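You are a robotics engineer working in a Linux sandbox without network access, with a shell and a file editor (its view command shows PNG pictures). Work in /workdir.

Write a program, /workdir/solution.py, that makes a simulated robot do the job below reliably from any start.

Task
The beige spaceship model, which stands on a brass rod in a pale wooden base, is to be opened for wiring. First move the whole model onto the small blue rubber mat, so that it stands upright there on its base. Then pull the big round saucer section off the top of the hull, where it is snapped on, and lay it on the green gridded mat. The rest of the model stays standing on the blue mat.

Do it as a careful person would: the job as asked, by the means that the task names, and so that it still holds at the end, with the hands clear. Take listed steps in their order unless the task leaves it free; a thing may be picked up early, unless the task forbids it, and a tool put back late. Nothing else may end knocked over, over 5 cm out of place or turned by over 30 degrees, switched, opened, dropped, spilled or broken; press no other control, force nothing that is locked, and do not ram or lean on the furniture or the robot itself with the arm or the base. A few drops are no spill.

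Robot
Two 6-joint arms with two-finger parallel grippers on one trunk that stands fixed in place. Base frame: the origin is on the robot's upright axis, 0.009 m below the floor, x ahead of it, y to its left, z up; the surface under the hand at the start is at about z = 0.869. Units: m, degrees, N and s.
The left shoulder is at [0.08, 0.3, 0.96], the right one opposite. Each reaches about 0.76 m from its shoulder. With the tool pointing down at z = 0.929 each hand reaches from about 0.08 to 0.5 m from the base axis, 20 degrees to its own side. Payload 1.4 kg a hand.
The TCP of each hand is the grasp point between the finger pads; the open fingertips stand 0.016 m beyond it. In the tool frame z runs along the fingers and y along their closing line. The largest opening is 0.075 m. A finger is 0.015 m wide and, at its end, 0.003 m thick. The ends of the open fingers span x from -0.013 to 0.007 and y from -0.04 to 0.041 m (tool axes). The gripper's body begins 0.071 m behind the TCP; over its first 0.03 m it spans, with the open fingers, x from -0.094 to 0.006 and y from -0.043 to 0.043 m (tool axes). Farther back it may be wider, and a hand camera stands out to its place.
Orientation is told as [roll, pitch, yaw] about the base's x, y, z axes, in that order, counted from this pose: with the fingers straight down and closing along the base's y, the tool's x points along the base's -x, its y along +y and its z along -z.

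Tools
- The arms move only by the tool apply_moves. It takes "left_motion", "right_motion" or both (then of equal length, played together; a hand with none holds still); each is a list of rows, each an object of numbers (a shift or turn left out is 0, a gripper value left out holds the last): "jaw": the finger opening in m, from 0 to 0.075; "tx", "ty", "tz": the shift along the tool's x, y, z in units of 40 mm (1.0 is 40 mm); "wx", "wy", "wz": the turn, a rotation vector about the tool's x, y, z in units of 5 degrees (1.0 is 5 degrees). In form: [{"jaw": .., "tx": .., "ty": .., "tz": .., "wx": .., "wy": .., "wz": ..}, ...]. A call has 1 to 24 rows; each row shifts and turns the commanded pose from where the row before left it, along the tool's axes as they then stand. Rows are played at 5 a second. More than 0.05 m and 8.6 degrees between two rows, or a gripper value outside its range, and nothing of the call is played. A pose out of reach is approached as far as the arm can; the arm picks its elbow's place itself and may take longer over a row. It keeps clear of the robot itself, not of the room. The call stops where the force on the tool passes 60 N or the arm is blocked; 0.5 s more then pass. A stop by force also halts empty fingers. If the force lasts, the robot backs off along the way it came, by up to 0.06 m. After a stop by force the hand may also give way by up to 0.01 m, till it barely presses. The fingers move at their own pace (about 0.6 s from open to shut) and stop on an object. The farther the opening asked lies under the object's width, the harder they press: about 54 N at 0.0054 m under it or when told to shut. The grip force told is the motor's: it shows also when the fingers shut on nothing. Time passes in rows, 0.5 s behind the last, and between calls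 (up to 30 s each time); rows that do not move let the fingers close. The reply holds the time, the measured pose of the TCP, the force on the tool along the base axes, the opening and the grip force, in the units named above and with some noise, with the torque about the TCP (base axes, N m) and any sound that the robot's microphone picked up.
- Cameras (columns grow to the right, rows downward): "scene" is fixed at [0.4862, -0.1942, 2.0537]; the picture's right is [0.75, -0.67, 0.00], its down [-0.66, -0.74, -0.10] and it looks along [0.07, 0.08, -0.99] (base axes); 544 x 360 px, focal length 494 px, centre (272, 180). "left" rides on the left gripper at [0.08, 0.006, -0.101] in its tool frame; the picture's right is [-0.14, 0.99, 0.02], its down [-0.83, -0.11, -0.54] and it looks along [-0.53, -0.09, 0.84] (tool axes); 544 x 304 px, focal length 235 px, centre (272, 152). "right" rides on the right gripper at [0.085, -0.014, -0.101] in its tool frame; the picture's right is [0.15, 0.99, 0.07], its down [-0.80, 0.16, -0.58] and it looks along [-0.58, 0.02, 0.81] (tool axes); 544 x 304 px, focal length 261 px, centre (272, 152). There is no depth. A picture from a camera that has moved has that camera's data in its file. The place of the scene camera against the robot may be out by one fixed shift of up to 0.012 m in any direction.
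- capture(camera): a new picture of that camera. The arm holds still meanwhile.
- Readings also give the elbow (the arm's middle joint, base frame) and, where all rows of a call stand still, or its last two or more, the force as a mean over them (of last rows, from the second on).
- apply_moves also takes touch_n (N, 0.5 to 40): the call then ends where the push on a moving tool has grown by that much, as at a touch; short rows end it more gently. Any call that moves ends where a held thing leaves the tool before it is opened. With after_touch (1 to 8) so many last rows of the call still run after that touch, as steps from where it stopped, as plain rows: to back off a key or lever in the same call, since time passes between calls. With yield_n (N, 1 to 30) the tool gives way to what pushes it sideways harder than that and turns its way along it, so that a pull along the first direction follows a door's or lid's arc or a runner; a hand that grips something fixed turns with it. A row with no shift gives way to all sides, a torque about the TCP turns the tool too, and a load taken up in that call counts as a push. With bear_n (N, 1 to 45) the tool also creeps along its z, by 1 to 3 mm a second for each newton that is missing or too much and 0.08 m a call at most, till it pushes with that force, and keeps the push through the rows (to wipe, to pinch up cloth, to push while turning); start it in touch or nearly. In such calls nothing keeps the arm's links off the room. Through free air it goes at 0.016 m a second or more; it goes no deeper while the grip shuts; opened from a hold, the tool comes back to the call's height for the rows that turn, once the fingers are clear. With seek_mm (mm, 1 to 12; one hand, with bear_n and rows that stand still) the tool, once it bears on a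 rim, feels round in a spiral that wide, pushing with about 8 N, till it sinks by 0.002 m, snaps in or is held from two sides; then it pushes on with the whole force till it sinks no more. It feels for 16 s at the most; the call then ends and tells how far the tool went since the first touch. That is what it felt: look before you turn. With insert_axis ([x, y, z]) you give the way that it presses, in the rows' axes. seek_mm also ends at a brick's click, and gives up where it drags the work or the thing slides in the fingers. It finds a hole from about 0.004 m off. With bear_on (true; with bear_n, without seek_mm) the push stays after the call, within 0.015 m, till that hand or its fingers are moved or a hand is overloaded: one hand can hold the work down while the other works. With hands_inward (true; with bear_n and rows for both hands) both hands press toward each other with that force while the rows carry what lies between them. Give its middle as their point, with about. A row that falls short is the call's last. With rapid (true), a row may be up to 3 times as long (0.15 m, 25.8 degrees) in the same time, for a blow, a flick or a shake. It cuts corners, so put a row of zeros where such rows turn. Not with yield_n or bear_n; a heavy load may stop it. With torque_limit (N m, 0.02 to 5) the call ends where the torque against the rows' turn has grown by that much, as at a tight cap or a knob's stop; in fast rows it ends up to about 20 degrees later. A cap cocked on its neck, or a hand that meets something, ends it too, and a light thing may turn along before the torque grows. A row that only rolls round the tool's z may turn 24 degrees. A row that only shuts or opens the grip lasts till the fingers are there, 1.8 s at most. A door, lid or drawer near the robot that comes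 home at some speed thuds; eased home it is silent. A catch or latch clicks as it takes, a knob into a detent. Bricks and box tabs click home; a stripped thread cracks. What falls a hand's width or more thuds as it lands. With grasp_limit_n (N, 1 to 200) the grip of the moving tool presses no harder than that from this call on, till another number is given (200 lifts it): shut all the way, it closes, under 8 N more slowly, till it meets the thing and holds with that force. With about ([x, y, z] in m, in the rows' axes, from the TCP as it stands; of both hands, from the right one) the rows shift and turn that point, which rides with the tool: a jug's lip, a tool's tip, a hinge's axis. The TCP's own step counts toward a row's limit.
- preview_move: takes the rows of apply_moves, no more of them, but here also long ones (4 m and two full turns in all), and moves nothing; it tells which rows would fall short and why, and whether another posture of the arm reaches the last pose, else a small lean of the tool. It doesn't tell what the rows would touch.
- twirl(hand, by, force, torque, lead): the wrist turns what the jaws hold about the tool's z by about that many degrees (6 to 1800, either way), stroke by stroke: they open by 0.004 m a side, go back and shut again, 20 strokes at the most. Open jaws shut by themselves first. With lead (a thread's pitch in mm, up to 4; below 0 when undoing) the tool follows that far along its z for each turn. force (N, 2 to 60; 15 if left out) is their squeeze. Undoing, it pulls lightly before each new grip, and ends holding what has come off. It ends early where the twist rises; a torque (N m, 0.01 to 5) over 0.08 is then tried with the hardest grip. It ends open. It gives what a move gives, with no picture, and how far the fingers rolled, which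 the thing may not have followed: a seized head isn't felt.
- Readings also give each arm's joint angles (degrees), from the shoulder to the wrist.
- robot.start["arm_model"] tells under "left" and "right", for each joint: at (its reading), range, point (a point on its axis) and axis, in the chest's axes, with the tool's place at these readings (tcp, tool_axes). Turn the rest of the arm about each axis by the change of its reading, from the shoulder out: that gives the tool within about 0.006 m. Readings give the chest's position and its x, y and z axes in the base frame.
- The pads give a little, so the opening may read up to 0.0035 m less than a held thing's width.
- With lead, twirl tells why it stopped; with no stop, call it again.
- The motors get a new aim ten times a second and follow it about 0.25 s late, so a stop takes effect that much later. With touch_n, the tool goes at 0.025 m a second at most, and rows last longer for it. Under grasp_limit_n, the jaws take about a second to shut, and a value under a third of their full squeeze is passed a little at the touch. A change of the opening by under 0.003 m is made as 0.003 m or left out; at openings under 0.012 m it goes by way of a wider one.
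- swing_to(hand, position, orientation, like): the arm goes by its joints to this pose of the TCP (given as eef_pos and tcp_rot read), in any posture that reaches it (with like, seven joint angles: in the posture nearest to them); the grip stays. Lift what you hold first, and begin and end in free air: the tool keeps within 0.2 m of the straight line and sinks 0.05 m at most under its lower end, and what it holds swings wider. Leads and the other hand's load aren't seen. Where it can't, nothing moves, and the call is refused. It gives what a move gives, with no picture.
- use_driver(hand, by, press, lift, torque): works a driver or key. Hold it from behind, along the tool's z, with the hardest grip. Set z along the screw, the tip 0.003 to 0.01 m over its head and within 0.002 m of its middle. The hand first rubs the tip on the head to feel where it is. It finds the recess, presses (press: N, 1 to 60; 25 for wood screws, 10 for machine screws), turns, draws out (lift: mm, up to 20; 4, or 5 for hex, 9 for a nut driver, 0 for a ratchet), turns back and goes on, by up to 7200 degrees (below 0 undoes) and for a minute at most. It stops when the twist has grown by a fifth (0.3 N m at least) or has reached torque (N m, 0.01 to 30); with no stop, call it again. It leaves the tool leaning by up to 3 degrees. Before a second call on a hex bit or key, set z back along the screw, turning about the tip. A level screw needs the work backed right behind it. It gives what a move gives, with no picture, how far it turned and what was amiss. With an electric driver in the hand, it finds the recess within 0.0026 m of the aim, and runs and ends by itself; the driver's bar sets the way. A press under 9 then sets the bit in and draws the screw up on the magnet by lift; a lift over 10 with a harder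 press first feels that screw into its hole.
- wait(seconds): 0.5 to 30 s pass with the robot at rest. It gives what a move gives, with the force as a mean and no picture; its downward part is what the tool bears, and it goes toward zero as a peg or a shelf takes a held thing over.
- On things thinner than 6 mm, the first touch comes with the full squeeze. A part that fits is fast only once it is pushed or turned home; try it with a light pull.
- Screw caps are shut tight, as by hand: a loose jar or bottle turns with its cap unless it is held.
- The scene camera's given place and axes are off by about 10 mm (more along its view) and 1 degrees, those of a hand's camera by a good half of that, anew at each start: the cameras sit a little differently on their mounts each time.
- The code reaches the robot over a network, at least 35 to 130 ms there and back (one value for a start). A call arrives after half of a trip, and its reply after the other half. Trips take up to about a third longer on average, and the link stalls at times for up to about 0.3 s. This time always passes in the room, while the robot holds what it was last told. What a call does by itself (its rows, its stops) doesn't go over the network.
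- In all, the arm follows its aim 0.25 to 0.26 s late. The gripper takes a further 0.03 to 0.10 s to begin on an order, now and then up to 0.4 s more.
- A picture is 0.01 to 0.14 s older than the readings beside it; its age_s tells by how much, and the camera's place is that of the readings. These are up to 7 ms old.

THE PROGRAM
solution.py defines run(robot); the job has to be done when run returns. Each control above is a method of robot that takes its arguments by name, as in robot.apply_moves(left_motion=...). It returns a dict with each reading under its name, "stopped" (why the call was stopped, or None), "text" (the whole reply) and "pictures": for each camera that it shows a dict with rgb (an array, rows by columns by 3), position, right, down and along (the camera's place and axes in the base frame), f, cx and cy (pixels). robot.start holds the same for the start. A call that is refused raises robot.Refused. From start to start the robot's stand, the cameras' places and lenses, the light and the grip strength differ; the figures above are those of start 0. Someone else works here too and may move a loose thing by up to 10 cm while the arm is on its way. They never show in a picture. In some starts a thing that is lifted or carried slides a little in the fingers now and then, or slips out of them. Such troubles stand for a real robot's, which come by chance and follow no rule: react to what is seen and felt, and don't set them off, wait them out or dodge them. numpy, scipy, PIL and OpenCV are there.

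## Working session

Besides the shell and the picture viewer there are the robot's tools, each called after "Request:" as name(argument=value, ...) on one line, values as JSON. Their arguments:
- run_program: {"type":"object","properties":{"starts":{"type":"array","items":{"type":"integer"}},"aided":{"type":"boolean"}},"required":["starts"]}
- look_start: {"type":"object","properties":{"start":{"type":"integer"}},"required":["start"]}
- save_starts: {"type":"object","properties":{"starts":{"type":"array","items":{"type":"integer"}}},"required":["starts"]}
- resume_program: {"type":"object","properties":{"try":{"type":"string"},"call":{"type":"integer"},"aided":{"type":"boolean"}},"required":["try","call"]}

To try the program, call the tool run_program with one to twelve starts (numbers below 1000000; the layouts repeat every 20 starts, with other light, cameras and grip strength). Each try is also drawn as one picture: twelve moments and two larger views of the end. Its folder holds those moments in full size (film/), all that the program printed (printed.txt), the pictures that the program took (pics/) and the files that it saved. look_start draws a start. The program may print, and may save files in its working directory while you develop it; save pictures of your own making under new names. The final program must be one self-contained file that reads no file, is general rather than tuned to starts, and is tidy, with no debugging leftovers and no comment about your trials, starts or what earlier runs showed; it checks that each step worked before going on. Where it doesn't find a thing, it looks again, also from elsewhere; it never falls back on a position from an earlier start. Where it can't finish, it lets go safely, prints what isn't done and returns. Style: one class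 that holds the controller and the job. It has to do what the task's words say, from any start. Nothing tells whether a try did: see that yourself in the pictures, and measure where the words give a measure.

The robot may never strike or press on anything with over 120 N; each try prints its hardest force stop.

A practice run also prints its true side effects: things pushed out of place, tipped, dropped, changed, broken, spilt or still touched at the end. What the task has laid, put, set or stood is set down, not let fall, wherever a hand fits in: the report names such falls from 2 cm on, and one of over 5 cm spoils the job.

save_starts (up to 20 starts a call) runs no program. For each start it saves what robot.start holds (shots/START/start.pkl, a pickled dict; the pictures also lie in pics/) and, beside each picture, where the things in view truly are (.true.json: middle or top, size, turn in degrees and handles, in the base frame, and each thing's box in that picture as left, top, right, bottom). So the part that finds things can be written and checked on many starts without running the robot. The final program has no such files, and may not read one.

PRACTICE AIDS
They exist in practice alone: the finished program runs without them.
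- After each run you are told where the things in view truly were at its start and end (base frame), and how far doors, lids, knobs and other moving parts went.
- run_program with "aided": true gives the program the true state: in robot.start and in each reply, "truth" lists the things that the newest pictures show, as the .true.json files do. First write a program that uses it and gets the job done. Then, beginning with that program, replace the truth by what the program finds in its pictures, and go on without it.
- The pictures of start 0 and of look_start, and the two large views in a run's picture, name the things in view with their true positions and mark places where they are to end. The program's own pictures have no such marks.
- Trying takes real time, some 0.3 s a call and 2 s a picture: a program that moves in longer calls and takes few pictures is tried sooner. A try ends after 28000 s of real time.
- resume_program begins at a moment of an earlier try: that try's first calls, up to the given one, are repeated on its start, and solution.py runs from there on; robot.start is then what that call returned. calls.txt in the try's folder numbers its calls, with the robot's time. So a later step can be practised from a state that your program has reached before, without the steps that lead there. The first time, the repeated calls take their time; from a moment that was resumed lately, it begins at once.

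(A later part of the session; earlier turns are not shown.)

```bash
cd /workdir && cut -c1-230 runs/045_start55507/log.txt | sed -n 1,200p
```

```text
[  1] move left T[0.397 0.3   0.966][179.7   0.1 179.5] 0.040 -> True err[-1.  1. -4.][-0.   0.8  0. ] F[-0.3 -0.4 -1.8] w0.0749 g0.1
[  1] park left
[  2]  travel left [-50. -45. 145.  10.  90.   0.] -> True err[ 1. -0. -0.][-0.3  0.5 -0. ] F[1.9 0.3 1.5] w0.0749 g0.1
[  2] =park -> True 
[  2] calibrate left
[  3]  fit H[0.257 0.535 1.04 ]az50 dip20.6 share 0.66 moved[7. 9. 1.][-0.1  0.   0.1] 
[  3] =calibrate -> None 
[  4] move right T[ 0.397 -0.303  0.964][-179.7    0.2 -179.9] 0.040 -> True err[ 0. -1. -5.][ 0.   0.8 -0.1] F[-1.1  0.4 -2.1] w0.0749 g0.0
[  4] park right
[  5]  travel right [-50. -45. 145.  10.  90.   0.] -> True err[1. 0. 1.][0.2 0.4 0.4] F[ 1.5 -0.6  2. ] w0.0749 g0.0
[  5] =park -> True 
[  5] calibrate right
[  6]  fit H[ 0.252 -0.539  1.041]az-50 dip20.5 share 0.63 moved[  1. -13.   1.][-0.1  0.2 -0.2] 
[  6] =calibrate -> None 
[  6] survey (model)
[  7]   search T[ 0.758 -0.183  0.831][ -0.2   1.2 -86.4] share 0.78
[  7]  see_model scene ns -> True T[ 0.758 -0.183  0.862][  0.    0.  -86.4] bench 0.8620 vs true [-0.  3.  6.] yaw -86.0 tilt 0 foot [0.855, 1.201]
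[  7]  see_mat blue ns -> True [ 0.516 -0.014 93.486  1.04 ]
[  7]  see_mat green ns -> True [ 0.469 -0.392 93.333  1.057]
[  7] =survey -> None 
[  7] look_closely left
[  8]  travel left [35. 23. 87. -1. 90.  0.] -> True err[-1.  2. -1.][0.2 0.6 0. ] F[-2.9  3.8 -1.6] w0.0749 g0.0
[  9]   fit T[ 0.759 -0.183  0.861][  0.    0.  -86.3] share 0.77 moved[ 1. -0. -1.][ 0. -0.  0.] vs true [-0.  3.  6.] yaw -86.0 tilt 0 foot [0.855, 1.201]
[  9]  see_model scene ns -> True T[ 0.759 -0.183  0.861][  0.    0.  -86.3] bench 0.8620 vs true [0. 3. 6.] yaw -86.0 tilt 0 foot [0.855, 1.201]
[ 10]   fit T[ 0.766 -0.188  0.855][ -1.   -0.6 -85.5] share 0.72 moved[ 8. -6. -5.][-0.7  0.9  0.9] 
[ 10]  register left -> H[-0.169 -0.215  0.206]az51 dip18.3 T[ 0.764 -0.188  0.86 ][  0.    0.  -86.3] bench 0.8609 vs true [ 6. -3.  5.] yaw -86.0 tilt 0 foot [0.855, 1.201] dq[ 0.1 -0.  -0.  -0.3 -0.4 -1.2] sh[-2.  1.  1.]
[ 10] =look_closely -> None 
[ 10] park left
[ 11]  travel left [-50. -45. 145.  10.  90.   0.] -> True err[ 2. -1.  5.][ 0.6 -0.4 -0.1] F[ 1.1 -0.8  1.2] w0.0749 g0.0
[ 11] =park -> True 
[ 11] look_closely right
[ 12]  travel right [  9.   2. 112.  -6.  90.  -0.] -> True err[-4. -2. -3.][-0.   0.6 -0.4] F[-3.3  0.  -2.2] w0.0749 g0.0
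[ 13]   fit T[ 0.764 -0.188  0.86 ][ -0.    0.  -86.4] share 0.77 moved[-0.  0.  0.][ 0.  0. -0.] vs true [ 6. -3.  5.] yaw -86.0 tilt 0 foot [0.855, 1.201]
[ 13]  see_model scene ns -> True T[ 0.764 -0.188  0.86 ][  0.    0.  -86.4] bench 0.8609 vs true [ 6. -3.  5.] yaw -86.0 tilt 0 foot [0.855, 1.201]
[ 14]   fit T[ 0.768 -0.188  0.87 ][  2.8  -4.  -84.2] share 0.77 moved[-6.  4. -1.][-3.8 -3.1  2.3] 
[ 14]  register right -> H[ 0.028 -0.22   0.199]az94 dip21.1 T[ 0.764 -0.187  0.858][  0.    0.  -86.4] bench 0.8581 vs true [ 5. -1.  2.] yaw -86.0 tilt 0 foot [0.855, 1.201] dq[-0.2  0.1  0.1  1.8  0.6  4.2] sh[ 9. -2.  4.]
[ 14] =look_closely -> None 
[ 14] survey (model,saucer,blue mat,green mat)
[ 15]   fit T[ 0.764 -0.187  0.858][  0.    0.  -86.4] share 0.77 moved[ 0. -0.  0.][ 0. -0.  0.] vs true [ 5. -1.  2.] yaw -86.0 tilt 0 foot [0.855, 1.201]
[ 15]  see_model scene ns -> True T[ 0.764 -0.187  0.858][  0.    0.  -86.4] bench 0.8581 vs true [ 5. -1.  2.] yaw -86.0 tilt 0 foot [0.855, 1.201]
[ 15]  see_mat blue ns -> True [ 0.522 -0.018 93.486  1.04 ]
[ 15]  see_mat green ns -> True [ 0.475 -0.396 93.333  1.057]
[ 15] =survey -> None 
[ 15] move_model
[ 15]  plan_carry -> (right,H[0.005 0.011 0.202]az70 dip-0.0,-46.351) 
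[ 15]  park left (T[ 0.653 -0.107  0.86 ][  0.    0.  -66.4],T[ 0.542 -0.027  0.863][  0.    0.  -46.4])
[ 15]  =park -> True 
[ 15]  take right H[0.005 0.011 0.202]az70 dip-0.0 rod
[ 15]   approach right H[0.005 0.011 0.202]az70 dip-0.0 0.034
[ 16]    travel right [ 24.  32.  91. -35. 130.  -4.] -> True err[-2. -1.  0.][0.2 0.3 0.1] F[-5.4 -2.5  0.3] w0.0749 g0.0
[ 17]     fit T[ 0.765 -0.187  0.857][  0.    0.  -86.3] share 0.76 moved[ 1. -0. -1.][ 0. -0.  0.] vs true [ 6. -1.  1.] yaw -86.0 tilt 0 foot [0.855, 1.201]
[ 17]    see_model scene ns -> True T[ 0.765 -0.187  0.857][  0.    0.  -86.3] bench 0.8581 vs true [ 6. -1.  1.] yaw -86.0 tilt 0 foot [0.855, 1.201]
[ 18]     fit T[ 0.767 -0.188  0.857][  0.4  -0.2 -86.3] share 0.77 moved[ 1. -1. -0.][-0.1 -0.4 -0. ] 
[ 18]    register right -> H[-0.036 -0.105  0.203]az70 dip0.8 T[ 0.765 -0.187  0.857][  0.    0.  -86.3] bench 0.8579 vs true [ 6. -1.  1.] yaw -86.0 tilt 0 foot [0.855, 1.201] dq[-0.1  0.2  0.1  1.9  0.7  4.3] sh[ 9. -2.  5.]
[ 19]    set_jaw right 0.034 -> True err[-1. -1. -0.][0.1 0.2 0.1] F[-3.1 -1.5 -0.3] w0.0346 g0.1
[ 20]    move right H[ 0.661 -0.158  1.059]az-16 dip-0.0 0.012 -> True err[-2. -0.  2.][0.2 0.1 0.1] F[-1.4 -1.1  2.2] w0.0346 g0.0
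[ 20]    settle right 0.004 -> True err[-2. -0.  2.][0.2 0.1 0.1] F[-1.4 -1.1  2.2] w0.0346 g0.0
[ 21]     fit T[ 0.765 -0.187  0.857][  0.    0.  -86.3] share 0.75 moved[-0. -0. -0.][ 0. -0.  0.] vs true [ 6. -1.  1.] yaw -86.0 tilt 0 foot [0.855, 1.201]
[ 21]    see_model scene ns -> True T[ 0.765 -0.187  0.857][  0.    0.  -86.3] bench 0.8579 vs true [ 6. -1.  1.] yaw -86.0 tilt 0 foot [0.855, 1.201]
[ 22]     fit T[ 0.766 -0.187  0.857][  0.3  -0.1 -86.7] share 0.73 moved[ 0.  0. -0.][-0.1 -0.3 -0.4] 
[ 22]    register right -> H[-0.035 -0.104  0.204]az70 dip0.4 T[ 0.765 -0.187  0.856][  0.    0.  -86.3] bench 0.8577 vs true [ 6. -1.  1.] yaw -86.0 tilt 0 foot [0.855, 1.201] dq[-0.   0.2  0.1  1.9  0.6  4.3] sh[ 9. -3.  5.]
[ 23]    move right H[ 0.728 -0.178  1.058]az-16 dip-0.0 0.012 -> True err[-2.  1.  6.][ 0.4 -0.5 -0.1] F[-7.8 -2.3  0.7] w0.0346 g0.1
[ 24]    settle right 0.004 -> True err[-1.  0.  0.][ 0.1 -0.1 -0. ] F[-5.  -2.3 -1.2] w0.0346 g0.0
[ 25]     fit T[ 0.765 -0.187  0.856][  0.   -0.  -86.3] share 0.75 moved[ 0. -0. -0.][-0. -0. -0.] vs true [ 6. -1.  1.] yaw -86.0 tilt 0 foot [0.855, 1.201]
[ 25]    see_model scene ns -> True T[ 0.765 -0.187  0.856][  0.    0.  -86.3] bench 0.8577 vs true [ 6. -2.  1.] yaw -86.0 tilt 0 foot [0.855, 1.201]
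[ 26]     fit T[ 0.761 -0.191  0.853][  0.3  -0.7 -85.4] share 0.82 moved[-6. -2. -3.][-0.7 -0.3  0.9] 
[ 26]    register right -> H[-0.014 -0.031  0.206]az69 dip0.5 T[ 0.765 -0.187  0.856][  0.    0.  -86.3] bench 0.8574 vs true [ 6. -1.  0.] yaw -86.0 tilt 0 foot [0.855, 1.201] dq[0.1 0.  0.3 2.  1.  4.5] sh[13. -2.  7.]
[ 27]    move right H[ 0.776 -0.192  1.058]az-16 dip-0.0 0.012 -> True err[0. 2. 2.][ 0.3 -0.1  0.1] F[-8.5 -1.9 -2.2] w0.0346 g0.0
[ 28]    settle right 0.002 -> True err[ 0.  1. -1.][-0.2 -0.1  0. ] F[-7.4 -1.5  0.2] w0.0346 g0.1
[ 29]     fit T[ 0.764 -0.186  0.857][  0.    0.  -86.3] share 0.76 moved[-1.  0.  1.][ 0. -0.  0.] vs true [ 6. -1.  1.] yaw -86.0 tilt 0 foot [0.855, 1.201]
[ 29]    see_model scene ns -> True T[ 0.764 -0.186  0.857][  0.    0.  -86.3] bench 0.8574 vs true [ 6. -1.  1.] yaw -86.0 tilt 0 foot [0.855, 1.201]
[ 30]     fit T[ 0.761 -0.188  0.855][ -0.4  -0.3 -86.4] share 0.80 moved[-2. -1. -2.][-0.4  0.4 -0.1] 
[ 30]    register right -> H[0.005 0.013 0.202]az70 dip-0.4 T[ 0.764 -0.186  0.857][  0.    0.  -86.3] bench 0.8574 vs true [ 6. -1.  1.] yaw -86.0 tilt 0 foot [0.855, 1.201] dq[ 0.2 -0.   0.3  2.   1.   4.6] sh[14. -2.  7.]
[ 30]   =approach -> True 
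[ 31]   set_jaw right 0.000 50 -> True err[ 0. -1. -1.][-1.4  0.1 -0.1] F[1.  0.8 0.7] w0.009 g55.1
[ 31]  =take -> True 
[ 31]  carry right -46.351
[ 31]   lift right
[ 32]    bear right 5.000 -> True err[ 0. -1.  3.][-1.4 -0.2  0. ] F[-1.   0.2 -2.6] w0.009 g54.8
[ 33]    bear right 6.000 -> True err[ 1. -2.  3.][-1.4 -0.5 -0.1] F[-11.   -2.4  -6.3] w0.009 g54.7
[ 34]    bear right 7.000 -> True err[ 1. -1.  6.][-0.7 -1.  -0.1] F[-8.3 -2.8 -7.3] w0.009 g54.7
[ 35]    bear right 8.000 -> True err[ 2. -2.  9.][-0.  -1.9  0.1] F[-3.9 -0.3 -7.6] w0.009 g55.1
[ 36]    bear right 9.000 -> True err[ 3. -1. 15.][ 0.5 -3.1  0.1] F[ -6.3  -1.7 -11. ] w0.009 g55.4
[ 37]     TRUTH moved spaceship model [0.754, -0.13, 1.041] [0.752, -0.131, 1.06] yaw -86.0 tilt 3 [0.877, 1.243]
[ 37]     TRUTH moved saucer section [0.765, -0.305, 1.226] [0.766, -0.305, 1.246] yaw -86.0 tilt 3 [1.207, 1.285]
[ 37]    move right H[ 0.777 -0.191  1.083]az-16 dip-0.1 0.006 7.500 -> True err[ 2. -1. 10.][ 0.3 -2.3  0.2] F[-9.4 -3.  -8.9] w0.009 g54.8
[ 38]    settle right 0.005 -> True err[ 1. -1.  5.][ 0.1 -0.6  0.1] F[-9.  -2.7 -8.3] w0.009 g54.8
[ 38]   =lift -> True 
[ 39]    fit T[ 0.767 -0.18   0.882][  0.4   2.1 -86. ] share 0.78 moved[ 2. -1. -4.][0.6 0.5 0.1] vs true [ 7. -1.  0.] yaw -86.0 tilt 2 foot [0.877, 1.235]
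[ 39]    fit T[ 0.767 -0.18   0.882][  0.4   2.1 -86. ] share 0.78 moved[ 2. -8. 21.][ 2.1 -0.2  0.2] vs true [ 7. -1. -0.] yaw -86.0 tilt 2 foot [0.877, 1.235]
[ 39]    see_mat blue ns -> True [ 0.522 -0.018 93.486  1.04 ]
[ 39]   track right H[0.006 0.013 0.201]az70 dip-0.3 -> H[0.006 0.012 0.204]az70 dip-0.7 T[ 0.767 -0.18   0.884][  0.6   1.8 -86. ] bench 0.8574 vs true [ 6. -0.  2.] yaw -86.0 tilt 2 foot [0.877, 1.235]
[ 40]    TRUTH moved spaceship model [0.75, -0.131, 1.056] [0.709, -0.104, 1.059] yaw -80.0 tilt 1 [0.884, 1.234]
[ 40]    TRUTH moved saucer section [0.77, -0.305, 1.242] [0.747, -0.27, 1.249] yaw -80.0 tilt 1 [1.216, 1.281]
[ 40]   move right H[ 0.74  -0.158  1.091]az-10 dip-0.7 0.012 -> True err[ 2. -2.  2.][ 0.4 -0.1 -0.3] F[ 8.4  3.7 -5.1] w0.009 g55.2
[ 40]   settle right 0.005 -> True err[ 2. -2.  2.][ 0.4 -0.1 -0.3] F[ 8.4  3.7 -5.1] w0.009 g55.2
[ 41]    fit T[ 0.729 -0.155  0.887][ -0.2   0.7 -80. ] share 0.78 moved[ 1. -1. -2.][ 0.3  0.4 -0.2] vs true [5. 0. 1.] yaw -80.0 tilt 1 foot [0.884, 1.234]
[ 41]    fit T[ 0.729 -0.155  0.887][ -0.2   0.7 -80. ] share 0.78 moved[ 3. -3. 27.][ 0.6  0.3 -0.5] vs true [ 5. -0.  1.] yaw -80.0 tilt 1 foot [0.884, 1.234]
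[ 41]    see_mat blue ns -> True [ 0.522 -0.018 93.486  1.04 ]
[ 41]   track right H[0.006 0.012 0.204]az70 dip-0.7 -> H[0.005 0.011 0.205]az70 dip-0.9 T[ 0.729 -0.155  0.888][ -0.    0.5 -79.9] bench 0.8574 vs true [5. 0. 2.] yaw -80.0 tilt 1 foot [0.884, 1.234]
[ 42]    TRUTH moved spaceship model [0.709, -0.104, 1.059] [0.666, -0.08, 1.062] yaw -73.0 tilt 1 [0.887, 1.236]
[ 42]    TRUTH moved saucer section [0.747, -0.27, 1.249] [0.721, -0.24, 1.252] yaw -73.0 tilt 1 [1.22, 1.284]
[ 42]   move right H[ 0.702 -0.131  1.092]az-3 dip-0.9 0.012 -> True err[ 3. -3.  3.][ 0.4 -0.3 -0.3] F[ 8.3  2.5 -6.2] w0.009 g54.8
[ 43]   settle right 0.005 -> True err[ 2. -1.  2.][ 0.1 -0.3 -0.1] F[ 7.6  2.3 -6. ] w0.009 g55.2
[ 44]    fit T[ 0.692 -0.129  0.888][ -0.    0.3 -73.2] share 0.79 moved[ 1.  0. -2.][ 0.1  0.4 -0.1] vs true [6. 0. 1.] yaw -73.0 tilt 0 foot [0.886, 1.234]
[ 44]    fit T[ 0.692 -0.129  0.887][ -0.    0.3 -73.2] share 0.79 moved[ 3. -1. 28.][ 0.2  0.1 -0.2] vs true [6. 0. 0.] yaw -73.0 tilt 0 foot [0.886, 1.234]
[ 44]    see_mat blue ns -> True [ 0.522 -0.018 93.486  1.04 ]
[ 44]   track right H[0.005 0.011 0.205]az70 dip-0.9 -> H[0.005 0.011 0.206]az70 dip-1.0 T[ 0.692 -0.129  0.888][  0.1   0.2 -73.2] bench 0.8574 vs true [5. 0. 1.] yaw -73.0 tilt 0 foot [0.886, 1.234]
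[ 45]    TRUTH moved spaceship model [0.665, -0.079, 1.06] [0.619, -0.056, 1.064] yaw -66.0 tilt 1 [0.889, 1.238]
[ 45]    TRUTH moved saucer section [0.721, -0.239, 1.252] [0.692, -0.208, 1.255] yaw -66.0 tilt 1 [1.223, 1.287]
[ 45]   move right H[ 0.665 -0.104  1.093]az4 dip-1.0 0.012 -> True err[-0. -0.  4.][ 0.2 -0.4 -0.4] F[ 7.6  2.6 -5.8] w0.009 g55.3
[ 45]   settle right 0.005 -> True err[-0. -0.  4.][ 0.2 -0.4 -0.4] F[ 7.6  2.6 -5.8] w0.009 g55.3
[ 46]    fit T[ 0.655 -0.1    0.891][  0.6   0.3 -66.7] share 0.81 moved[ 1.  2. -1.][ 0.3 -0.  -0. ] vs true [ 7.  3. -1.] yaw -66.0 tilt 1 foot [0.889, 1.238]
[ 46]    fit T[ 0.656 -0.099  0.89 ][  0.8   0.4 -66.7] share 0.80 moved[ 1.  1. 30.][ 0.7 -0.6 -0.3] vs true [ 8.  3. -1.] yaw -66.0 tilt 1 foot [0.889, 1.238]
[ 46]    see_mat blue ns -> True [ 0.522 -0.018 93.486  1.04 ]
[ 46]   track right H[0.005 0.011 0.206]az70 dip-1.0 -> H[0.006 0.01  0.206]az70 dip-1.0 T[ 0.654 -0.101  0.891][  0.5   0.2 -66.7] bench 0.8574 vs true [ 7.  2. -0.] yaw -66.0 tilt 1 foot [0.889, 1.238]
[ 47]    TRUTH moved spaceship model [0.619, -0.056, 1.064] [0.577, -0.033, 1.063] yaw -60.0 tilt 0 [0.89, 1.236]
[ 47]    TRUTH moved saucer section [0.692, -0.208, 1.255] [0.669, -0.174, 1.255] yaw -60.0 tilt 0 [1.225, 1.286]
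[ 47]   move right H[ 0.628 -0.077  1.093]az10 dip-1.0 0.012 -> True err[0. 0. 3.][-0.  -0.1 -0.2] F[ 5.4  3.1 -5.4] w0.009 g54.6
[ 47]   settle right 0.005 -> True err[0. 0. 3.][-0.  -0.1 -0.2] F[ 5.4  3.1 -5.4] w0.009 g54.6
[ 48]    fit T[ 0.614 -0.078  0.889][ -0.6  -0.2 -60. ] share 0.80 moved[-1.  0. -1.][-0.4  0.5 -0.1] vs true [ 6.  1. -2.] yaw -60.0 tilt 0 foot [0.89, 1.236]
[ 48]    fit T[ 0.613 -0.08   0.888][ -0.9  -0.3 -60.1] share 0.81 moved[-0. -0. 28.][-0.7  0.6 -0.4] vs true [ 5.  0. -3.] yaw -60.0 tilt 0 foot [0.89, 1.236]
[ 48]    see_mat blue ns -> True [ 0.522 -0.018 93.486  1.04 ]
[ 48]   track right H[0.006 0.01  0.206]az70 dip-1.0 -> H[0.006 0.01  0.207]az70 dip-1.3 T[ 0.615 -0.077  0.89 ][ -0.3  -0.1 -60. ] bench 0.8574 vs true [ 6.  1. -1.] yaw -60.0 tilt 0 foot [0.89, 1.236]
[ 49]    TRUTH moved spaceship model [0.577, -0.033, 1.063] [0.535, -0.013, 1.062] yaw -53.0 tilt 0 [0.889, 1.236]
[ 49]    TRUTH moved saucer section [0.669, -0.174, 1.255] [0.641, -0.143, 1.254] yaw -53.0 tilt 0 [1.223, 1.285]
[ 49]   move right H[ 0.59  -0.051  1.094]az17 dip-1.3 0.012 -> True err[ 0. -0.  1.][-0.1 -0.  -0.2] F[ 5.6  3.4 -5.7] w0.009 g55.2
[ 49]   settle right 0.005 -> True err[ 0. -0.  1.][-0.1 -0.  -0.2] F[ 5.6  3.4 -5.7] w0.009 g55.2
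[ 50]    fit T[ 0.577 -0.054  0.888][ -0.5  -0.4 -53.4] share 0.80 moved[-0.  1. -0.][-0.5  0.2 -0.2] vs true [ 5.  1. -2.] yaw -53.0 tilt 0 foot [0.889, 1.236]
[ 50]    fit T[ 0.578 -0.055  0.887][ -0.6  -0.6 -53.5] share 0.80 moved[ 0.  0. 27.][-0.8  0.1 -0.4] vs true [ 6.  1. -3.] yaw -53.0 tilt 0 foot [0.889, 1.236]
[ 50]    see_mat blue ns -> True [ 0.522 -0.018 93.486  1.04 ]
[ 50]   track right H[0.006 0.01  0.207]az70 dip-1.3 -> H[0.006 0.01  0.207]az70 dip-1.5 T[ 0.578 -0.053  0.888][ -0.3  -0.3 -53.4] bench 0.8574 vs true [ 6.  1. -1.] yaw -53.0 tilt 0 foot [0.889, 1.236]
[ 51]    TRUTH moved spaceship model [0.535, -0.013, 1.062] [0.496, 0.007, 1.066] yaw -46.0 tilt 1 [0.891, 1.241]
[ 51]    TRUTH moved saucer section [0.641, -0.143, 1.254] [0.616, -0.111, 1.258] yaw -46.0 tilt 1 [1.225, 1.291]
[ 51]   move right H[ 0.554 -0.024  1.094]az24 dip-1.5 0.012 -> True err[ 2. -1.  5.][ 0.2 -0.3 -0.1] F[ 5.3  2.5 -6.1] w0.009 g54.7
[ 52]   settle right 0.005 -> True err[-0. -1. -1.][-0.1  0.1 -0. ] F[ 4.9  1.9 -5.5] w0.009 g54.8
[ 53]    fit T[ 0.56  -0.01   0.886][  3.8  -0.3 -45.9] share 0.81 moved[ 8.  8. -1.][ 2.5 -3.1  0.4] vs true [16. 11. -4.] yaw -46.0 tilt 1 foot [0.887, 1.235]
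[ 53]    fit T[ 0.561 -0.01   0.885][  3.9  -0.4 -45.9] share 0.81 moved[ 7.  7. 25.][ 2.4 -3.1  0.4] vs true [16. 11. -5.] yaw -46.0 tilt 1 foot [0.887, 1.235]
[ 53]    see_mat blue ns -> True [ 0.522 -0.018 93.486  1.04 ]
[ 53]   track right H[0.006 0.01  0.207]az70 dip-1.5 -> H[ 0.007 -0.001  0.208]az70 dip2.4 T[ 0.56  -0.01   0.886][  3.8  -0.3 -45.9] bench 0.8574 vs true [16. 11. -4.] yaw -46.0 tilt 1 foot [0.887, 1.235]
[ 54]    TRUTH moved spaceship model [0.493, 0.007, 1.061] [0.483, 0.001, 1.062] yaw -46.0 tilt 3 [0.881, 1.243]
[ 54]   move right H[ 0.546 -0.032  1.096]az23 dip2.4 0.012 -> True err[-2.  1. -3.][ 0.1 -0.1  0.3] F[ 1.9  1.6 -7.8] w0.009 g54.8
[ 54]   settle right 0.005 -> True err[-2.  1. -3.][ 0.1 -0.1  0.3] F[ 1.9  1.6 -7.8] w0.009 g54.8
[ 55]    fit T[ 0.556 -0.01   0.885][  3.5  -0.1 -45.7] share 0.79 moved[ 7.  6. -0.][ 2.2 -2.5  0.3] vs true [22. 17. -6.] yaw -46.0 tilt 3 foot [0.881, 1.243]
[ 55]    fit T[ 0.556 -0.011  0.884][  3.5  -0.1 -45.7] share 0.79 moved[ 4.  7. 24.][ 2.3 -2.6  0.6] vs true [23. 17. -6.] yaw -46.0 tilt 3 foot [0.881, 1.243]
[ 55]    see_mat blue ns -> True [ 0.522 -0.018 93.486  1.04 ]
[ 55]   track right H[ 0.007 -0.001  0.208]az70 dip2.4 -> H[ 0.007 -0.01   0.209]az69 dip5.5 T[ 0.556 -0.01   0.885][  3.5  -0.1 -45.7] bench 0.8574 vs true [22. 17. -6.] yaw -46.0 tilt 3 foot [0.881, 1.243]
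[ 55]  =carry -> H[ 0.007 -0.01   0.209]az69 dip5.5 
[ 55]  set_down right H[ 0.007 -0.01   0.209]az69 dip5.5
[ 56]    TRUTH moved spaceship model [0.483, 0.001, 1.062] [0.487, -0.001, 1.049] yaw -45.0 tilt 9 [0.855, 1.242]
[ 56]    TRUTH moved saucer section [0.614, -0.109, 1.251] [0.636, -0.098, 1.232] yaw -45.0 tilt 9 [1.181, 1.282]
[ 56]   move right H[ 0.553 -0.022  1.069]az24 dip5.5 0.004 0.000 -> True err[-2. -7.  4.][ 0.2  0.6 -0.8] F[-6.8 -6.3  0.8] w0.009 g55.3
[ 57]    fit T[ 0.542 -0.018  0.867][ -2.1   2.1 -44.4] share 0.77 moved[-1. -1.  3.][-0.1  2.3  2.2] vs true [20. 18. -8.] yaw -45.0 tilt 9 foot [0.855, 1.242]
[ 57]    fit T[0.553 0.008 0.871][  2.3   3.8 -44. ] share 0.76 moved[2. 3. 9.][4.2 1.1 1.7] vs true [26. 30. -3.] yaw -45.0 tilt 9 foot [0.855, 1.242]
[ 57]    see_mat blue ns -> True [ 0.522 -0.018 93.486  1.04 ]
[ 57]   track right H[ 0.007 -0.01   0.209]az69 dip5.5 -> H[ 0.007 -0.009  0.206]az67 dip3.3 T[ 0.542 -0.018  0.867][ -2.1   2.1 -44.4] bench 0.8574 vs true [20. 18. -8.] yaw -45.0 tilt 9 foot [0.855, 1.242]
[ 57]  =set_down -> None 
[ 57]  let_go right H[0.005 0.011 0.202]az70 dip-0.0
[ 58]    TRUTH moved saucer section [0.636, -0.098, 1.232] [0.603, -0.151, 1.216] yaw -59.0 tilt 8 [1.166, 1.267]
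[ 58]   set_jaw right 0.034 24 -> True err[-1. -7.  2.][-0.   0.6 -0.9] F[-4.8 -3.1  0.3] w0.0339 g0.0
[ 59]    TRUTH moved spaceship model [0.488, 0.001, 1.046] [0.471, 0.001, 1.036] yaw -53.0 tilt 2 [0.858, 1.215]
[ 59]    TRUTH moved saucer section [0.603, -0.151, 1.216] [0.583, -0.131, 1.224] yaw -53.0 tilt 2 [1.189, 1.259]
[ 59]   move right H[ 0.553 -0.014  1.062]az26 dip-0.0 0.008 -> True err[ 1. -2.  4.][-0.4  0.  -0.7] F[-0.1  0.3  0.8] w0.0339 g0.1
[ 59]   settle right 0.005 -> True err[ 1. -2.  4.][-0.4  0.  -0.7] F[-0.1  0.3  0.8] w0.0339 g0.1
[ 60]    TRUTH moved spaceship model [0.471, 0.001, 1.036] [0.44, -0.012, 1.032] yaw -56.0 tilt 2 [0.852, 1.212]
[ 60]    TRUTH moved saucer section [0.583, -0.131, 1.224] [0.53, -0.15, 1.227] yaw -56.0 tilt 2 [1.19, 1.264]
[ 60]   move right H[ 0.445 -0.066  1.062]az26 dip-0.0 0.015 -> True err[ 3.  2. -1.][-0.7  0.3  0.3] F[3.5 2.1 0.1] w0.0339 g0.0
[ 61]   set_jaw right 0.075 -> True err[ 3.  1. -2.][-0.7  0.4  0.2] F[ 3.7  1.4 -0.1] w0.0746 g0.1
[ 61]  =let_go -> None 
[ 61] =move_model -> None 
[ 61] survey (model,saucer,blue mat,green mat)
[ 62]   fit T[ 0.487 -0.041  0.854][ -0.2   0.  -49.7] share 0.37 moved[-55. -23.  -6.][-0.1  0.2 -5.3] vs true [ 7.  9. -6.] yaw -56.0 tilt 2 foot [0.852, 1.212]
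[ 62]   search T[ 0.485 -0.048  0.859][  2.1  -0.4 -57. ] share 0.80
[ 62]  see_model scene ns -> True T[ 0.485 -0.048  0.859][  0.   0. -57.] bench 0.8574 vs true [10.  7. -0.] yaw -56.0 tilt 2 foot [0.852, 1.212]
[ 62]  see_mat blue ns -> True [ 0.522 -0.018 93.486  1.04 ]
[ 62]  see_mat green ns -> True [ 0.475 -0.395 93.333  1.057]
[ 62] =survey -> None 
[ 62] move_model
[ 62]  plan_carry -> (right,H[0.008 0.01  0.202]az60 dip-0.0,-47.010) 
[ 62]  park left (T[ 0.513 -0.037  0.861][  0.   0. -52.],T[ 0.542 -0.027  0.862][  0.   0. -47.])
[ 62]  =park -> True 
[ 62]  take right H[0.008 0.01  0.202]az60 dip-0.0 rod
[ 62]   approach right H[0.008 0.01  0.202]az60 dip-0.0 0.034
[ 63]    travel right [ 60.  -9. 141. -45. 146.  -5.] -> True err[ 3. -1.  0.][-0.1  0.1  0.3] F[2.9 0.6 0.5] w0.0746 g0.1
[ 64]     fit T[ 0.472 -0.044  0.861][  1.    0.4 -57.2] share 0.76 moved[-14.   4.   2.][ 0.9 -0.6 -0.2] vs true [-2.  6.  2.] yaw -57.0 tilt 3 foot [0.849, 1.215]
[ 64]    see_model scene ns -> True T[ 0.472 -0.044  0.861][  0.    0.  -57.2] bench 0.8574 vs true [-0.  9.  2.] yaw -57.0 tilt 3 foot [0.849, 1.215]
[ 65]    move right H[ 0.378 -0.055  1.061]az3 dip-0.0 0.015 -> True err[ 3. -1.  0.][-0.1  0.1  0.3] F[ 2.   0.4 -0.6] w0.0746 g0.0
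[ 66]    set_jaw right 0.075 -> True err[ 3. -1.  0.][-0.1  0.1  0.3] F[3.  1.  0.2] w0.0746 g0.1
[ 66]   =approach -> False 
[ 66]  =take -> False 
[ 66] =move_model -> None 
[ 66] survey (model,saucer,blue mat,green mat)
[ 67]   fit T[ 0.472 -0.044  0.862][  1.    0.4 -57.3] share 0.76 moved[-0.  0.  1.][ 0.9 -0.6 -0.1] vs true [-2.  7.  3.] yaw -57.0 tilt 3 foot [0.85, 1.215]
[ 67]  see_model scene ns -> True T[ 0.472 -0.044  0.862][  0.    0.  -57.3] bench 0.8574 vs true [-0. 10.  3.] yaw -57.0 tilt 3 foot [0.85, 1.215]
[ 67]  see_mat blue ns -> True [ 0.522 -0.018 93.486  1.04 ]
[ 67]  see_mat green ns -> True [ 0.475 -0.395 93.333  1.057]
[ 67] =survey -> None 
[ 67] move_model
[ 67]  plan_carry -> (right,H[0.008 0.01  0.202]az60 dip-0.0,-47.272) 
[ 67]  park left (T[ 0.507 -0.035  0.862][  0.    0.  -52.3],T[ 0.542 -0.027  0.862][  0.    0.  -47.3])
```

```bash
cd /workdir && ls runs/045_start55507 | head -100; ls runs | tail -40
```

```text
calls.txt
film
film.png
fit_003_01.jpg
fit_006_02.jpg
fit_007_03.jpg
fit_009_04.jpg
fit_010_05.jpg
fit_013_06.jpg
fit_014_07.jpg
fit_015_08.jpg
fit_017_09.jpg
fit_018_10.jpg
fit_021_11.jpg
fit_022_12.jpg
fit_025_13.jpg
fit_026_14.jpg
fit_029_15.jpg
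fit_030_16.jpg
fit_039_17.jpg
fit_039_18.jpg
fit_041_19.jpg
fit_041_20.jpg
fit_044_21.jpg
fit_044_22.jpg
fit_046_23.jpg
fit_046_24.jpg
fit_048_25.jpg
fit_048_26.jpg
fit_050_27.jpg
fit_050_28.jpg
fit_053_29.jpg
fit_053_30.jpg
fit_055_31.jpg
fit_055_32.jpg
fit_057_33.jpg
fit_057_34.jpg
fit_062_35.jpg
fit_062_36.jpg
fit_064_37.jpg
fit_067_38.jpg
fit_069_39.jpg
fit_072_40.jpg
fit_074_41.jpg
fit_077_42.jpg
fit_079_43.jpg
fit_079_44.jpg
fit_080_45.jpg
fit_083_46.jpg
fit_083_47.jpg
fit_087_48.jpg
fit_087_49.jpg
fit_090_50.jpg
fit_090_51.jpg
fit_092_52.jpg
fit_092_53.jpg
fit_094_54.jpg
fit_094_55.jpg
fit_096_56.jpg
fit_096_57.jpg
log.txt
pics
printed.txt
raw.txt
solution.py
042_start11010
042_start12111
042_start13212
042_start14313
042_start15414
042_start16515
042_start17616
042_start18717
042_start19818
042_start20919
042_start21001
042_start22006
043_start30000
043_start31102
043_start32203
043_start33304
043_start34405
043_start35507
043_start36608
043_start37709
043_start38811
043_start39915
043_start41017
043_start42119
044_start50000
044_start51102
044_start52203
044_start53304
044_start54405
044_start55507
044_start56608
044_start57709
044_start58811
044_start59915
044_start61016
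044_start62119
045_start51102
045_start55507
045_start59915
045_start61016
```

```bash
cd /workdir && cut -c1-220 runs/045_start55507/log.txt | sed -n 200,330p | grep -v see_mat; cat runs/045_start55507/printed.txt | tail -20
```

```text
[ 67]  park left (T[ 0.507 -0.035  0.862][  0.    0.  -52.3],T[ 0.542 -0.027  0.862][  0.    0.  -47.3])
[ 67]  =park -> True 
[ 67]  take right H[0.008 0.01  0.202]az60 dip-0.0 rod
[ 67]   approach right H[0.008 0.01  0.202]az60 dip-0.0 0.034
[ 68]     TRUTH moved spaceship model [0.437, -0.011, 1.032] [0.429, -0.005, 1.032] yaw -57.0 tilt 6 [0.839, 1.224]
[ 68]     TRUTH moved saucer section [0.525, -0.147, 1.229] [0.508, -0.136, 1.237] yaw -57.0 tilt 6 [1.19, 1.283]
[ 68]    travel right [ 63. -10. 141. -44. 149.  -5.] -> True err[3. 1. 2.][ 0.3 -0.1  0.6] F[3.5 2.8 0.5] w0.0746 g0.1
[ 69]     fit T[ 0.456 -0.036  0.865][  0.8   0.  -57.6] share 0.72 moved[-15.   8.   2.][ 0.5 -0.7 -0.3] vs true [-9. 11.  5.] yaw -57.0 tilt 6 foot [0.839, 1.224]
[ 69]    see_model scene ns -> True T[ 0.456 -0.036  0.865][  0.    0.  -57.6] bench 0.8574 vs true [-7. 12.  5.] yaw -57.0 tilt 6 foot [0.839, 1.224]
[ 70]    move right H[ 0.364 -0.051  1.064]az3 dip-0.0 0.015 -> True err[3. 1. 2.][ 0.3 -0.1  0.6] F[2.9 2.9 0.9] w0.0746 g0.1
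[ 71]    set_jaw right 0.075 -> True err[3. 1. 2.][ 0.3 -0.1  0.6] F[4.1 2.1 0.3] w0.0746 g0.0
[ 71]   =approach -> False 
[ 71]  =take -> False 
[ 71] =move_model -> None 
[ 71] survey (model,saucer,blue mat,green mat)
[ 72]   fit T[ 0.456 -0.036  0.865][  0.8   0.  -57.6] share 0.72 moved[-0.  0. -0.][ 0.5 -0.7 -0. ] vs true [-10.  11.   5.] yaw -57.0 tilt 6 foot [0.839, 1.224]
[ 72]  see_model scene ns -> True T[ 0.456 -0.036  0.865][  0.    0.  -57.6] bench 0.8574 vs true [-8. 12.  5.] yaw -57.0 tilt 6 foot [0.839, 1.224]
[ 72] =survey -> None 
[ 72] move_model
[ 72]  plan_carry -> (right,H[0.008 0.01  0.202]az60 dip-0.0,-47.619) 
[ 72]  park left (T[ 0.499 -0.032  0.863][  0.    0.  -52.6],T[ 0.542 -0.027  0.862][  0.    0.  -47.6])
[ 72]  =park -> True 
[ 72]  take right H[0.008 0.01  0.202]az60 dip-0.0 rod
[ 72]   approach right H[0.008 0.01  0.202]az60 dip-0.0 0.034
[ 73]     TRUTH moved spaceship model [0.429, -0.005, 1.032] [0.418, 0.002, 1.03] yaw -57.0 tilt 10 [0.824, 1.236]
[ 73]     TRUTH moved saucer section [0.508, -0.135, 1.237] [0.483, -0.119, 1.245] yaw -57.0 tilt 10 [1.188, 1.303]
[ 73]    travel right [ 67.  -9. 140. -43. 153.  -5.] -> True err[ 2. -1. -2.][-0.   0.2  0.2] F[ 0.5 -2.2 -0.9] w0.0746 g0.1
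[ 74]     fit T[ 0.432 -0.025  0.865][  0.2  -0.4 -58.3] share 0.69 moved[-24.  11.   0.][-0.2 -0.3 -0.7] vs true [-22.  17.   7.] yaw -57.0 tilt 10 foot [0.825, 1.235]
[ 74]    see_model scene ns -> True T[ 0.432 -0.025  0.865][  0.    0.  -58.3] bench 0.8574 vs true [-21.  16.   7.] yaw -57.0 tilt 10 foot [0.825, 1.235]
[ 75]    move right H[ 0.348 -0.042  1.067]az2 dip-0.0 0.015 -> True err[ 2. -1. -2.][-0.   0.2  0.2] F[ 0.6 -0.6  0.5] w0.0746 g0.0
[ 76]    set_jaw right 0.075 -> True err[ 2. -1. -2.][-0.   0.2  0.2] F[ 0.7 -1.7 -1.1] w0.0746 g0.2
[ 76]   =approach -> False 
[ 76]  =take -> False 
[ 76] =move_model -> None 
[ 76] survey (model,saucer,blue mat,green mat)
[ 77]   fit T[ 0.432 -0.025  0.865][  0.1  -0.4 -58.3] share 0.68 moved[-0. -0.  0.][-0.2 -0.3  0. ] vs true [-21.  17.   7.] yaw -57.0 tilt 10 foot [0.825, 1.236]
[ 77]  see_model scene ns -> True T[ 0.432 -0.025  0.865][  0.    0.  -58.3] bench 0.8574 vs true [-20.  16.   7.] yaw -57.0 tilt 10 foot [0.825, 1.236]
[ 77] =survey -> None 
[ 77] move_model
[ 77]  plan_carry -> (right,H[0.008 0.01  0.202]az60 dip-0.0,-48.316) 
[ 77]  park left (T[ 0.487 -0.026  0.864][  0.    0.  -53.3],T[ 0.541 -0.027  0.862][  0.    0.  -48.3])
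[ 77]  =park -> True 
[ 77]  take right H[0.008 0.01  0.202]az60 dip-0.0 rod
[ 77]   approach right H[0.008 0.01  0.202]az60 dip-0.0 0.034
[ 78]     TRUTH moved spaceship model [0.418, 0.002, 1.03] [0.37, 0.038, 1.01] yaw -61.0 tilt 31 [0.759, 1.26]
[ 78]     TRUTH moved saucer section [0.484, -0.119, 1.245] [0.363, -0.034, 1.254] yaw -61.0 tilt 31 [1.151, 1.358]
[ 78]    travel right [ 72.  -8. 139. -43. 160.  -5.] -> True err[ 1. -2. -3.][-0.4  0.2  0.4] F[ 0.7 -2.5 -0.5] w0.0746 g0.1
[ 79]    TRUTH moved spaceship model [0.37, 0.038, 1.01] [0.362, 0.044, 1.004] yaw -63.0 tilt 35 [0.749, 1.258]
[ 79]    TRUTH moved saucer section [0.363, -0.034, 1.254] [0.342, -0.019, 1.25] yaw -63.0 tilt 35 [1.14, 1.36]
[ 79]     fit T[ 0.436 -0.028  0.87 ][  0.    0.  -57.1] share 0.25 moved[ 4. -3.  5.][ 0.  -0.   1.2] vs true [ 39. -29.  39.] yaw -63.0 tilt 35 foot [0.749, 1.258]
[ 79]     search T[0.355 0.089 0.86 ][ -0.2  -0.3 -93.9] share 0.52
[ 79]    see_model scene ns -> False T[ 0.432 -0.025  0.865][  0.    0.  -58.3] bench 0.8574 vs true [ 36. -26.  33.] yaw -63.0 tilt 35 foot [0.749, 1.258]
[ 80]     TRUTH moved spaceship model [0.362, 0.044, 1.004] [0.331, 0.064, 0.968] yaw -63.0 tilt 53 [0.71, 1.226]
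[ 80]     TRUTH moved saucer section [0.342, -0.019, 1.25] [0.257, 0.054, 1.212] yaw -63.0 tilt 53 [1.08, 1.345]
[ 80]     fit T[ 0.448 -0.012  0.879][  2.7  -3.2 -58.2] share 0.24 moved[ 3. 17.  7.][-1.3 -3.9  0.2] 
[ 80]    register right -> None T[ 0.432 -0.025  0.865][  0.    0.  -58.3] bench 0.8574 vs true [ 67. -46.  69.] yaw -63.0 tilt 53 foot [0.71, 1.226] dq[ 0.2 -0.   0.3  2.   1.   4.6] sh[14. -2.  7.]
[ 81]    move right H[ 0.324 -0.03   1.067]az2 dip-0.0 0.015 -> True err[-3.  3. -7.][-1.9  0.6  1.7] F[-1.8 -0.8 -2.3] w0.0746 g0.1
[ 82]    set_jaw right 0.075 -> True err[-3.  3. -8.][-1.9  0.6  1.7] F[-2.7 -0.8 -1.8] w0.0746 g0.1
[ 82]   =approach -> False 
[ 82]  =take -> False 
[ 82] =move_model -> None 
[ 82] survey (model,saucer,blue mat,green mat)
[ 83]   fit T[ 0.439 -0.013  0.863][ -0.2  -0.2 -58.2] share 0.23 moved[ 7. 12. -2.][-0.3  0.   0.1] vs true [ 73. -33.  67.] yaw -63.0 tilt 53 foot [0.71, 1.226]
[ 83]   search T[ 0.266 -0.037  0.851][  0.7   1.  112.3] share 0.35
[ 83]  see_model scene ns -> False T[ 0.432 -0.025  0.865][  0.    0.  -58.3] bench 0.8574 vs true [ 66. -46.  69.] yaw -63.0 tilt 53 foot [0.71, 1.226]
[ 83]  park right
[ 83]    resume right -> None 
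[ 84]    TRUTH moved spaceship model [0.332, 0.064, 0.968] [0.432, -0.389, 0.91] yaw -54.0 tilt 74 [0.676, 1.145]
[ 84]    !! None ['heard: pop, crash, thud']
[ 85]    TRUTH moved spaceship model [0.432, -0.389, 0.91] [0.419, -0.413, 0.909] yaw -58.0 tilt 75 [0.675, 1.143]
[ 85]    resume right -> None 
[ 86]    TRUTH moved spaceship model [0.419, -0.413, 0.909] [0.419, -0.421, 0.915] yaw -54.0 tilt 72 [0.677, 1.154]
[ 86]   travel right [-50. -45. 145.  10.  90.   0.] -> True err[ -6.   2. -14.][ 1.9  1.8 -0.5] F[-1.6  0.7 -5. ] w0.0739 g0.1
[ 86]  =park -> True 
[ 86]  park left
[ 86]  =park -> True 
[ 87]   fit T[ 0.445 -0.028  0.869][ -0.   -0.1 -59.8] share 0.14 moved[13. -3.  5.][-0.1 -0.  -1.5] vs true [ -7. 437. 127.] yaw -54.0 tilt 72 foot [0.677, 1.154]
[ 87]   search T[ 0.57  -0.375  0.844][ 0.5 -0.5 -2.6] share 0.30
[ 87]  see_model scene ns -> False T[ 0.432 -0.025  0.865][  0.    0.  -58.3] bench 0.8574 vs true [-21. 439. 122.] yaw -54.0 tilt 72 foot [0.677, 1.154]
[ 87]   resume right -> None 
[ 88]   TRUTH moved spaceship model [0.419, -0.421, 0.915] [0.351, -0.301, 0.947] yaw -61.0 tilt 68 [0.718, 1.177]
[ 88]   resume right -> None 
[ 89]   TRUTH moved spaceship model [0.351, -0.301, 0.947] [0.345, -0.297, 0.941] yaw -79.0 tilt 66 [0.697, 1.186]
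[ 89]  travel right [ -0. -40. 110.  80.  90.   0.] -> True err[-3. -1.  1.][0.  0.9 0.2] F[-1.1  1.  -2. ] w0.0746 g0.1
[ 90]   fit T[ 0.463 -0.015  0.859][  0.8  -0.5 -60.2] share 0.21 moved[31. 10. -6.][-0.  -0.9 -1.8] 
[ 90]   search T[0.728 0.244 0.854][  0.7  -0.3 162.4] share 0.56
[ 90]  see_model right ns -> False T[ 0.432 -0.025  0.865][  0.    0.  -58.3] bench 0.8574 vs true [ 53. 314.  96.] yaw -81.0 tilt 65 foot [0.694, 1.188]
[ 91]  travel left [ -0. -40. 110.  80.  90.   0.] -> True err[ 0.  1. -1.][ 0. -0.  0.] F[-0.4  2.8 -2.7] w0.0749 g0.1
[ 92]   fit T[ 0.432 -0.018  0.866][  2.5  -0.6 -59.9] share 0.21 moved[0. 7. 1.][ 0.7 -2.5 -1.6] 
[ 92]   search T[ 0.588 -0.318  0.851][  0.9  -3.9 149.3] share 0.52
[ 92]  see_model left ns -> False T[ 0.432 -0.025  0.865][  0.    0.  -58.3] bench 0.8574 vs true [ 55. 317.  96.] yaw -84.0 tilt 63 foot [0.688, 1.193]
[ 93]   TRUTH moved spaceship model [0.343, -0.299, 0.941] [0.303, -0.275, 0.917] yaw -97.0 tilt 72 [0.677, 1.156]
[ 93]  travel right [ 30. -40. 110.  80.  90.   0.] -> True err[-5. -2.  0.][-0.7  0.8  0. ] F[ 2.3 -1.2  0. ] w0.0749 g0.4
[ 94]   fit T[ 0.458 -0.053  0.867][  3.1  -0.4 -60.8] share 0.20 moved[ 26. -27.   2.][ 1.2 -2.9 -2.5] 
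[ 94]   search T[ 0.304 -0.239  0.85 ][ -4.   -7.7 176.8] share 0.50
[ 94]  see_model right ns -> False T[ 0.432 -0.025  0.865][  0.    0.  -58.3] bench 0.8574 vs true [ 95. 293. 120.] yaw -97.0 tilt 72 foot [0.677, 1.156]
[ 95]  travel left [ 30. -40. 110.  80.  90.   0.] -> True err[-1. -1. -1.][-0.3  0.   0.1] F[1.  0.8 0. ] w0.0749 g0.0
[ 96]   fit T[ 0.44  -0.021  0.865][ -1.4  -2.  -59.1] share 0.18 moved[9. 4. 0.][-2.4  0.2 -0.9] 
[ 96]   search T[0.729 0.377 0.855][  0.9  -1.1 153.7] share 0.60
[ 96]  see_model left ns -> True T[0.729 0.377 0.855][  0.    0.  153.7] bench 0.8574 vs true [479. 633. 111.] yaw -97.0 tilt 72 foot [0.677, 1.156]
[ 96] =survey -> None 
[ 96] move_model
[ 96] park right
[ 97]   TRUTH moved spaceship model [0.302, -0.275, 0.916] [0.418, -0.449, 0.891] yaw -108.0 tilt 83 [0.681, 1.102]
[ 97]   !! stopped in row 12 (right hand): the force on the tool passed its limit at 127 N (the readings are from after the stop); the commanded pose is now the measured one []
[ 97]   resume left -> None 
[ 97]   resume right -> None 
[ 97]  travel right [-50. -45. 145.  10.  90.   0.] -> False err[0. 0. 0.][0. 0. 0.] F[-2.6  0.5  0.1] w0.0746 g0.1
[ 98]   TRUTH moved spaceship model [0.418, -0.449, 0.891] [0.431, -0.471, 0.891] yaw -102.0 tilt 85 [0.694, 1.088]
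[ 98]   !! stopped in row 5 (right hand): the force on the tool passed its limit at 150 N (the readings are from after the stop); the commanded pose is now the measured one []
[ 98]   resume left -> None 
[ 98]   resume right -> None 
[ 98]  travel right [-50. -45. 165. -20.  90.   0.] -> False err[0. 0. 0.][0. 0. 0.] F[ 0.6 -3.3 -4.2] w0.0746 g0.1
[ 99]   !! stopped in row 3 (right hand): the force on the tool passed its limit at 109 N (the readings are from after the stop); the commanded pose is now the measured one ['heard: thud, thud']
[ 99]   resume left -> None 
[ 99]   resume right -> None 
[ 99]  travel right [-50. -40. 115.  35.  90.   0.] -> False err[0. 0. 0.][0. 0. 0.] F[-0.1  0.  -0.2] w0.0746 g0.2
[100]   !! stopped in row 2 (right hand): the force on the tool passed its limit at 60 N (the readings are from after the stop); the commanded pose is now the measured one []
[100]   resume left -> None 
[100]   resume right -> None 
[100]  travel right [-70. -45. 145.  10.  90.   0.] -> False err[0. 0. 0.][0. 0. 0.] F[-0.4  1.3  0.1] w0.0746 g0.1
[100] =park -> False 
[100] park left
[101]  travel left [-50. -45. 145.  10.  90.   0.] -> True err[-0. -1.  2.][0.  0.2 0.2] F[-0.7 -0.2  0.6] w0.0749 g0.1
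[101] =park -> True 
Stopped: no hand can carry the model to the blue mat
Not done: the model is not seen standing on the blue mat; the saucer is still on the hull; the saucer is not seen lying on the green mat
time 187.5
```

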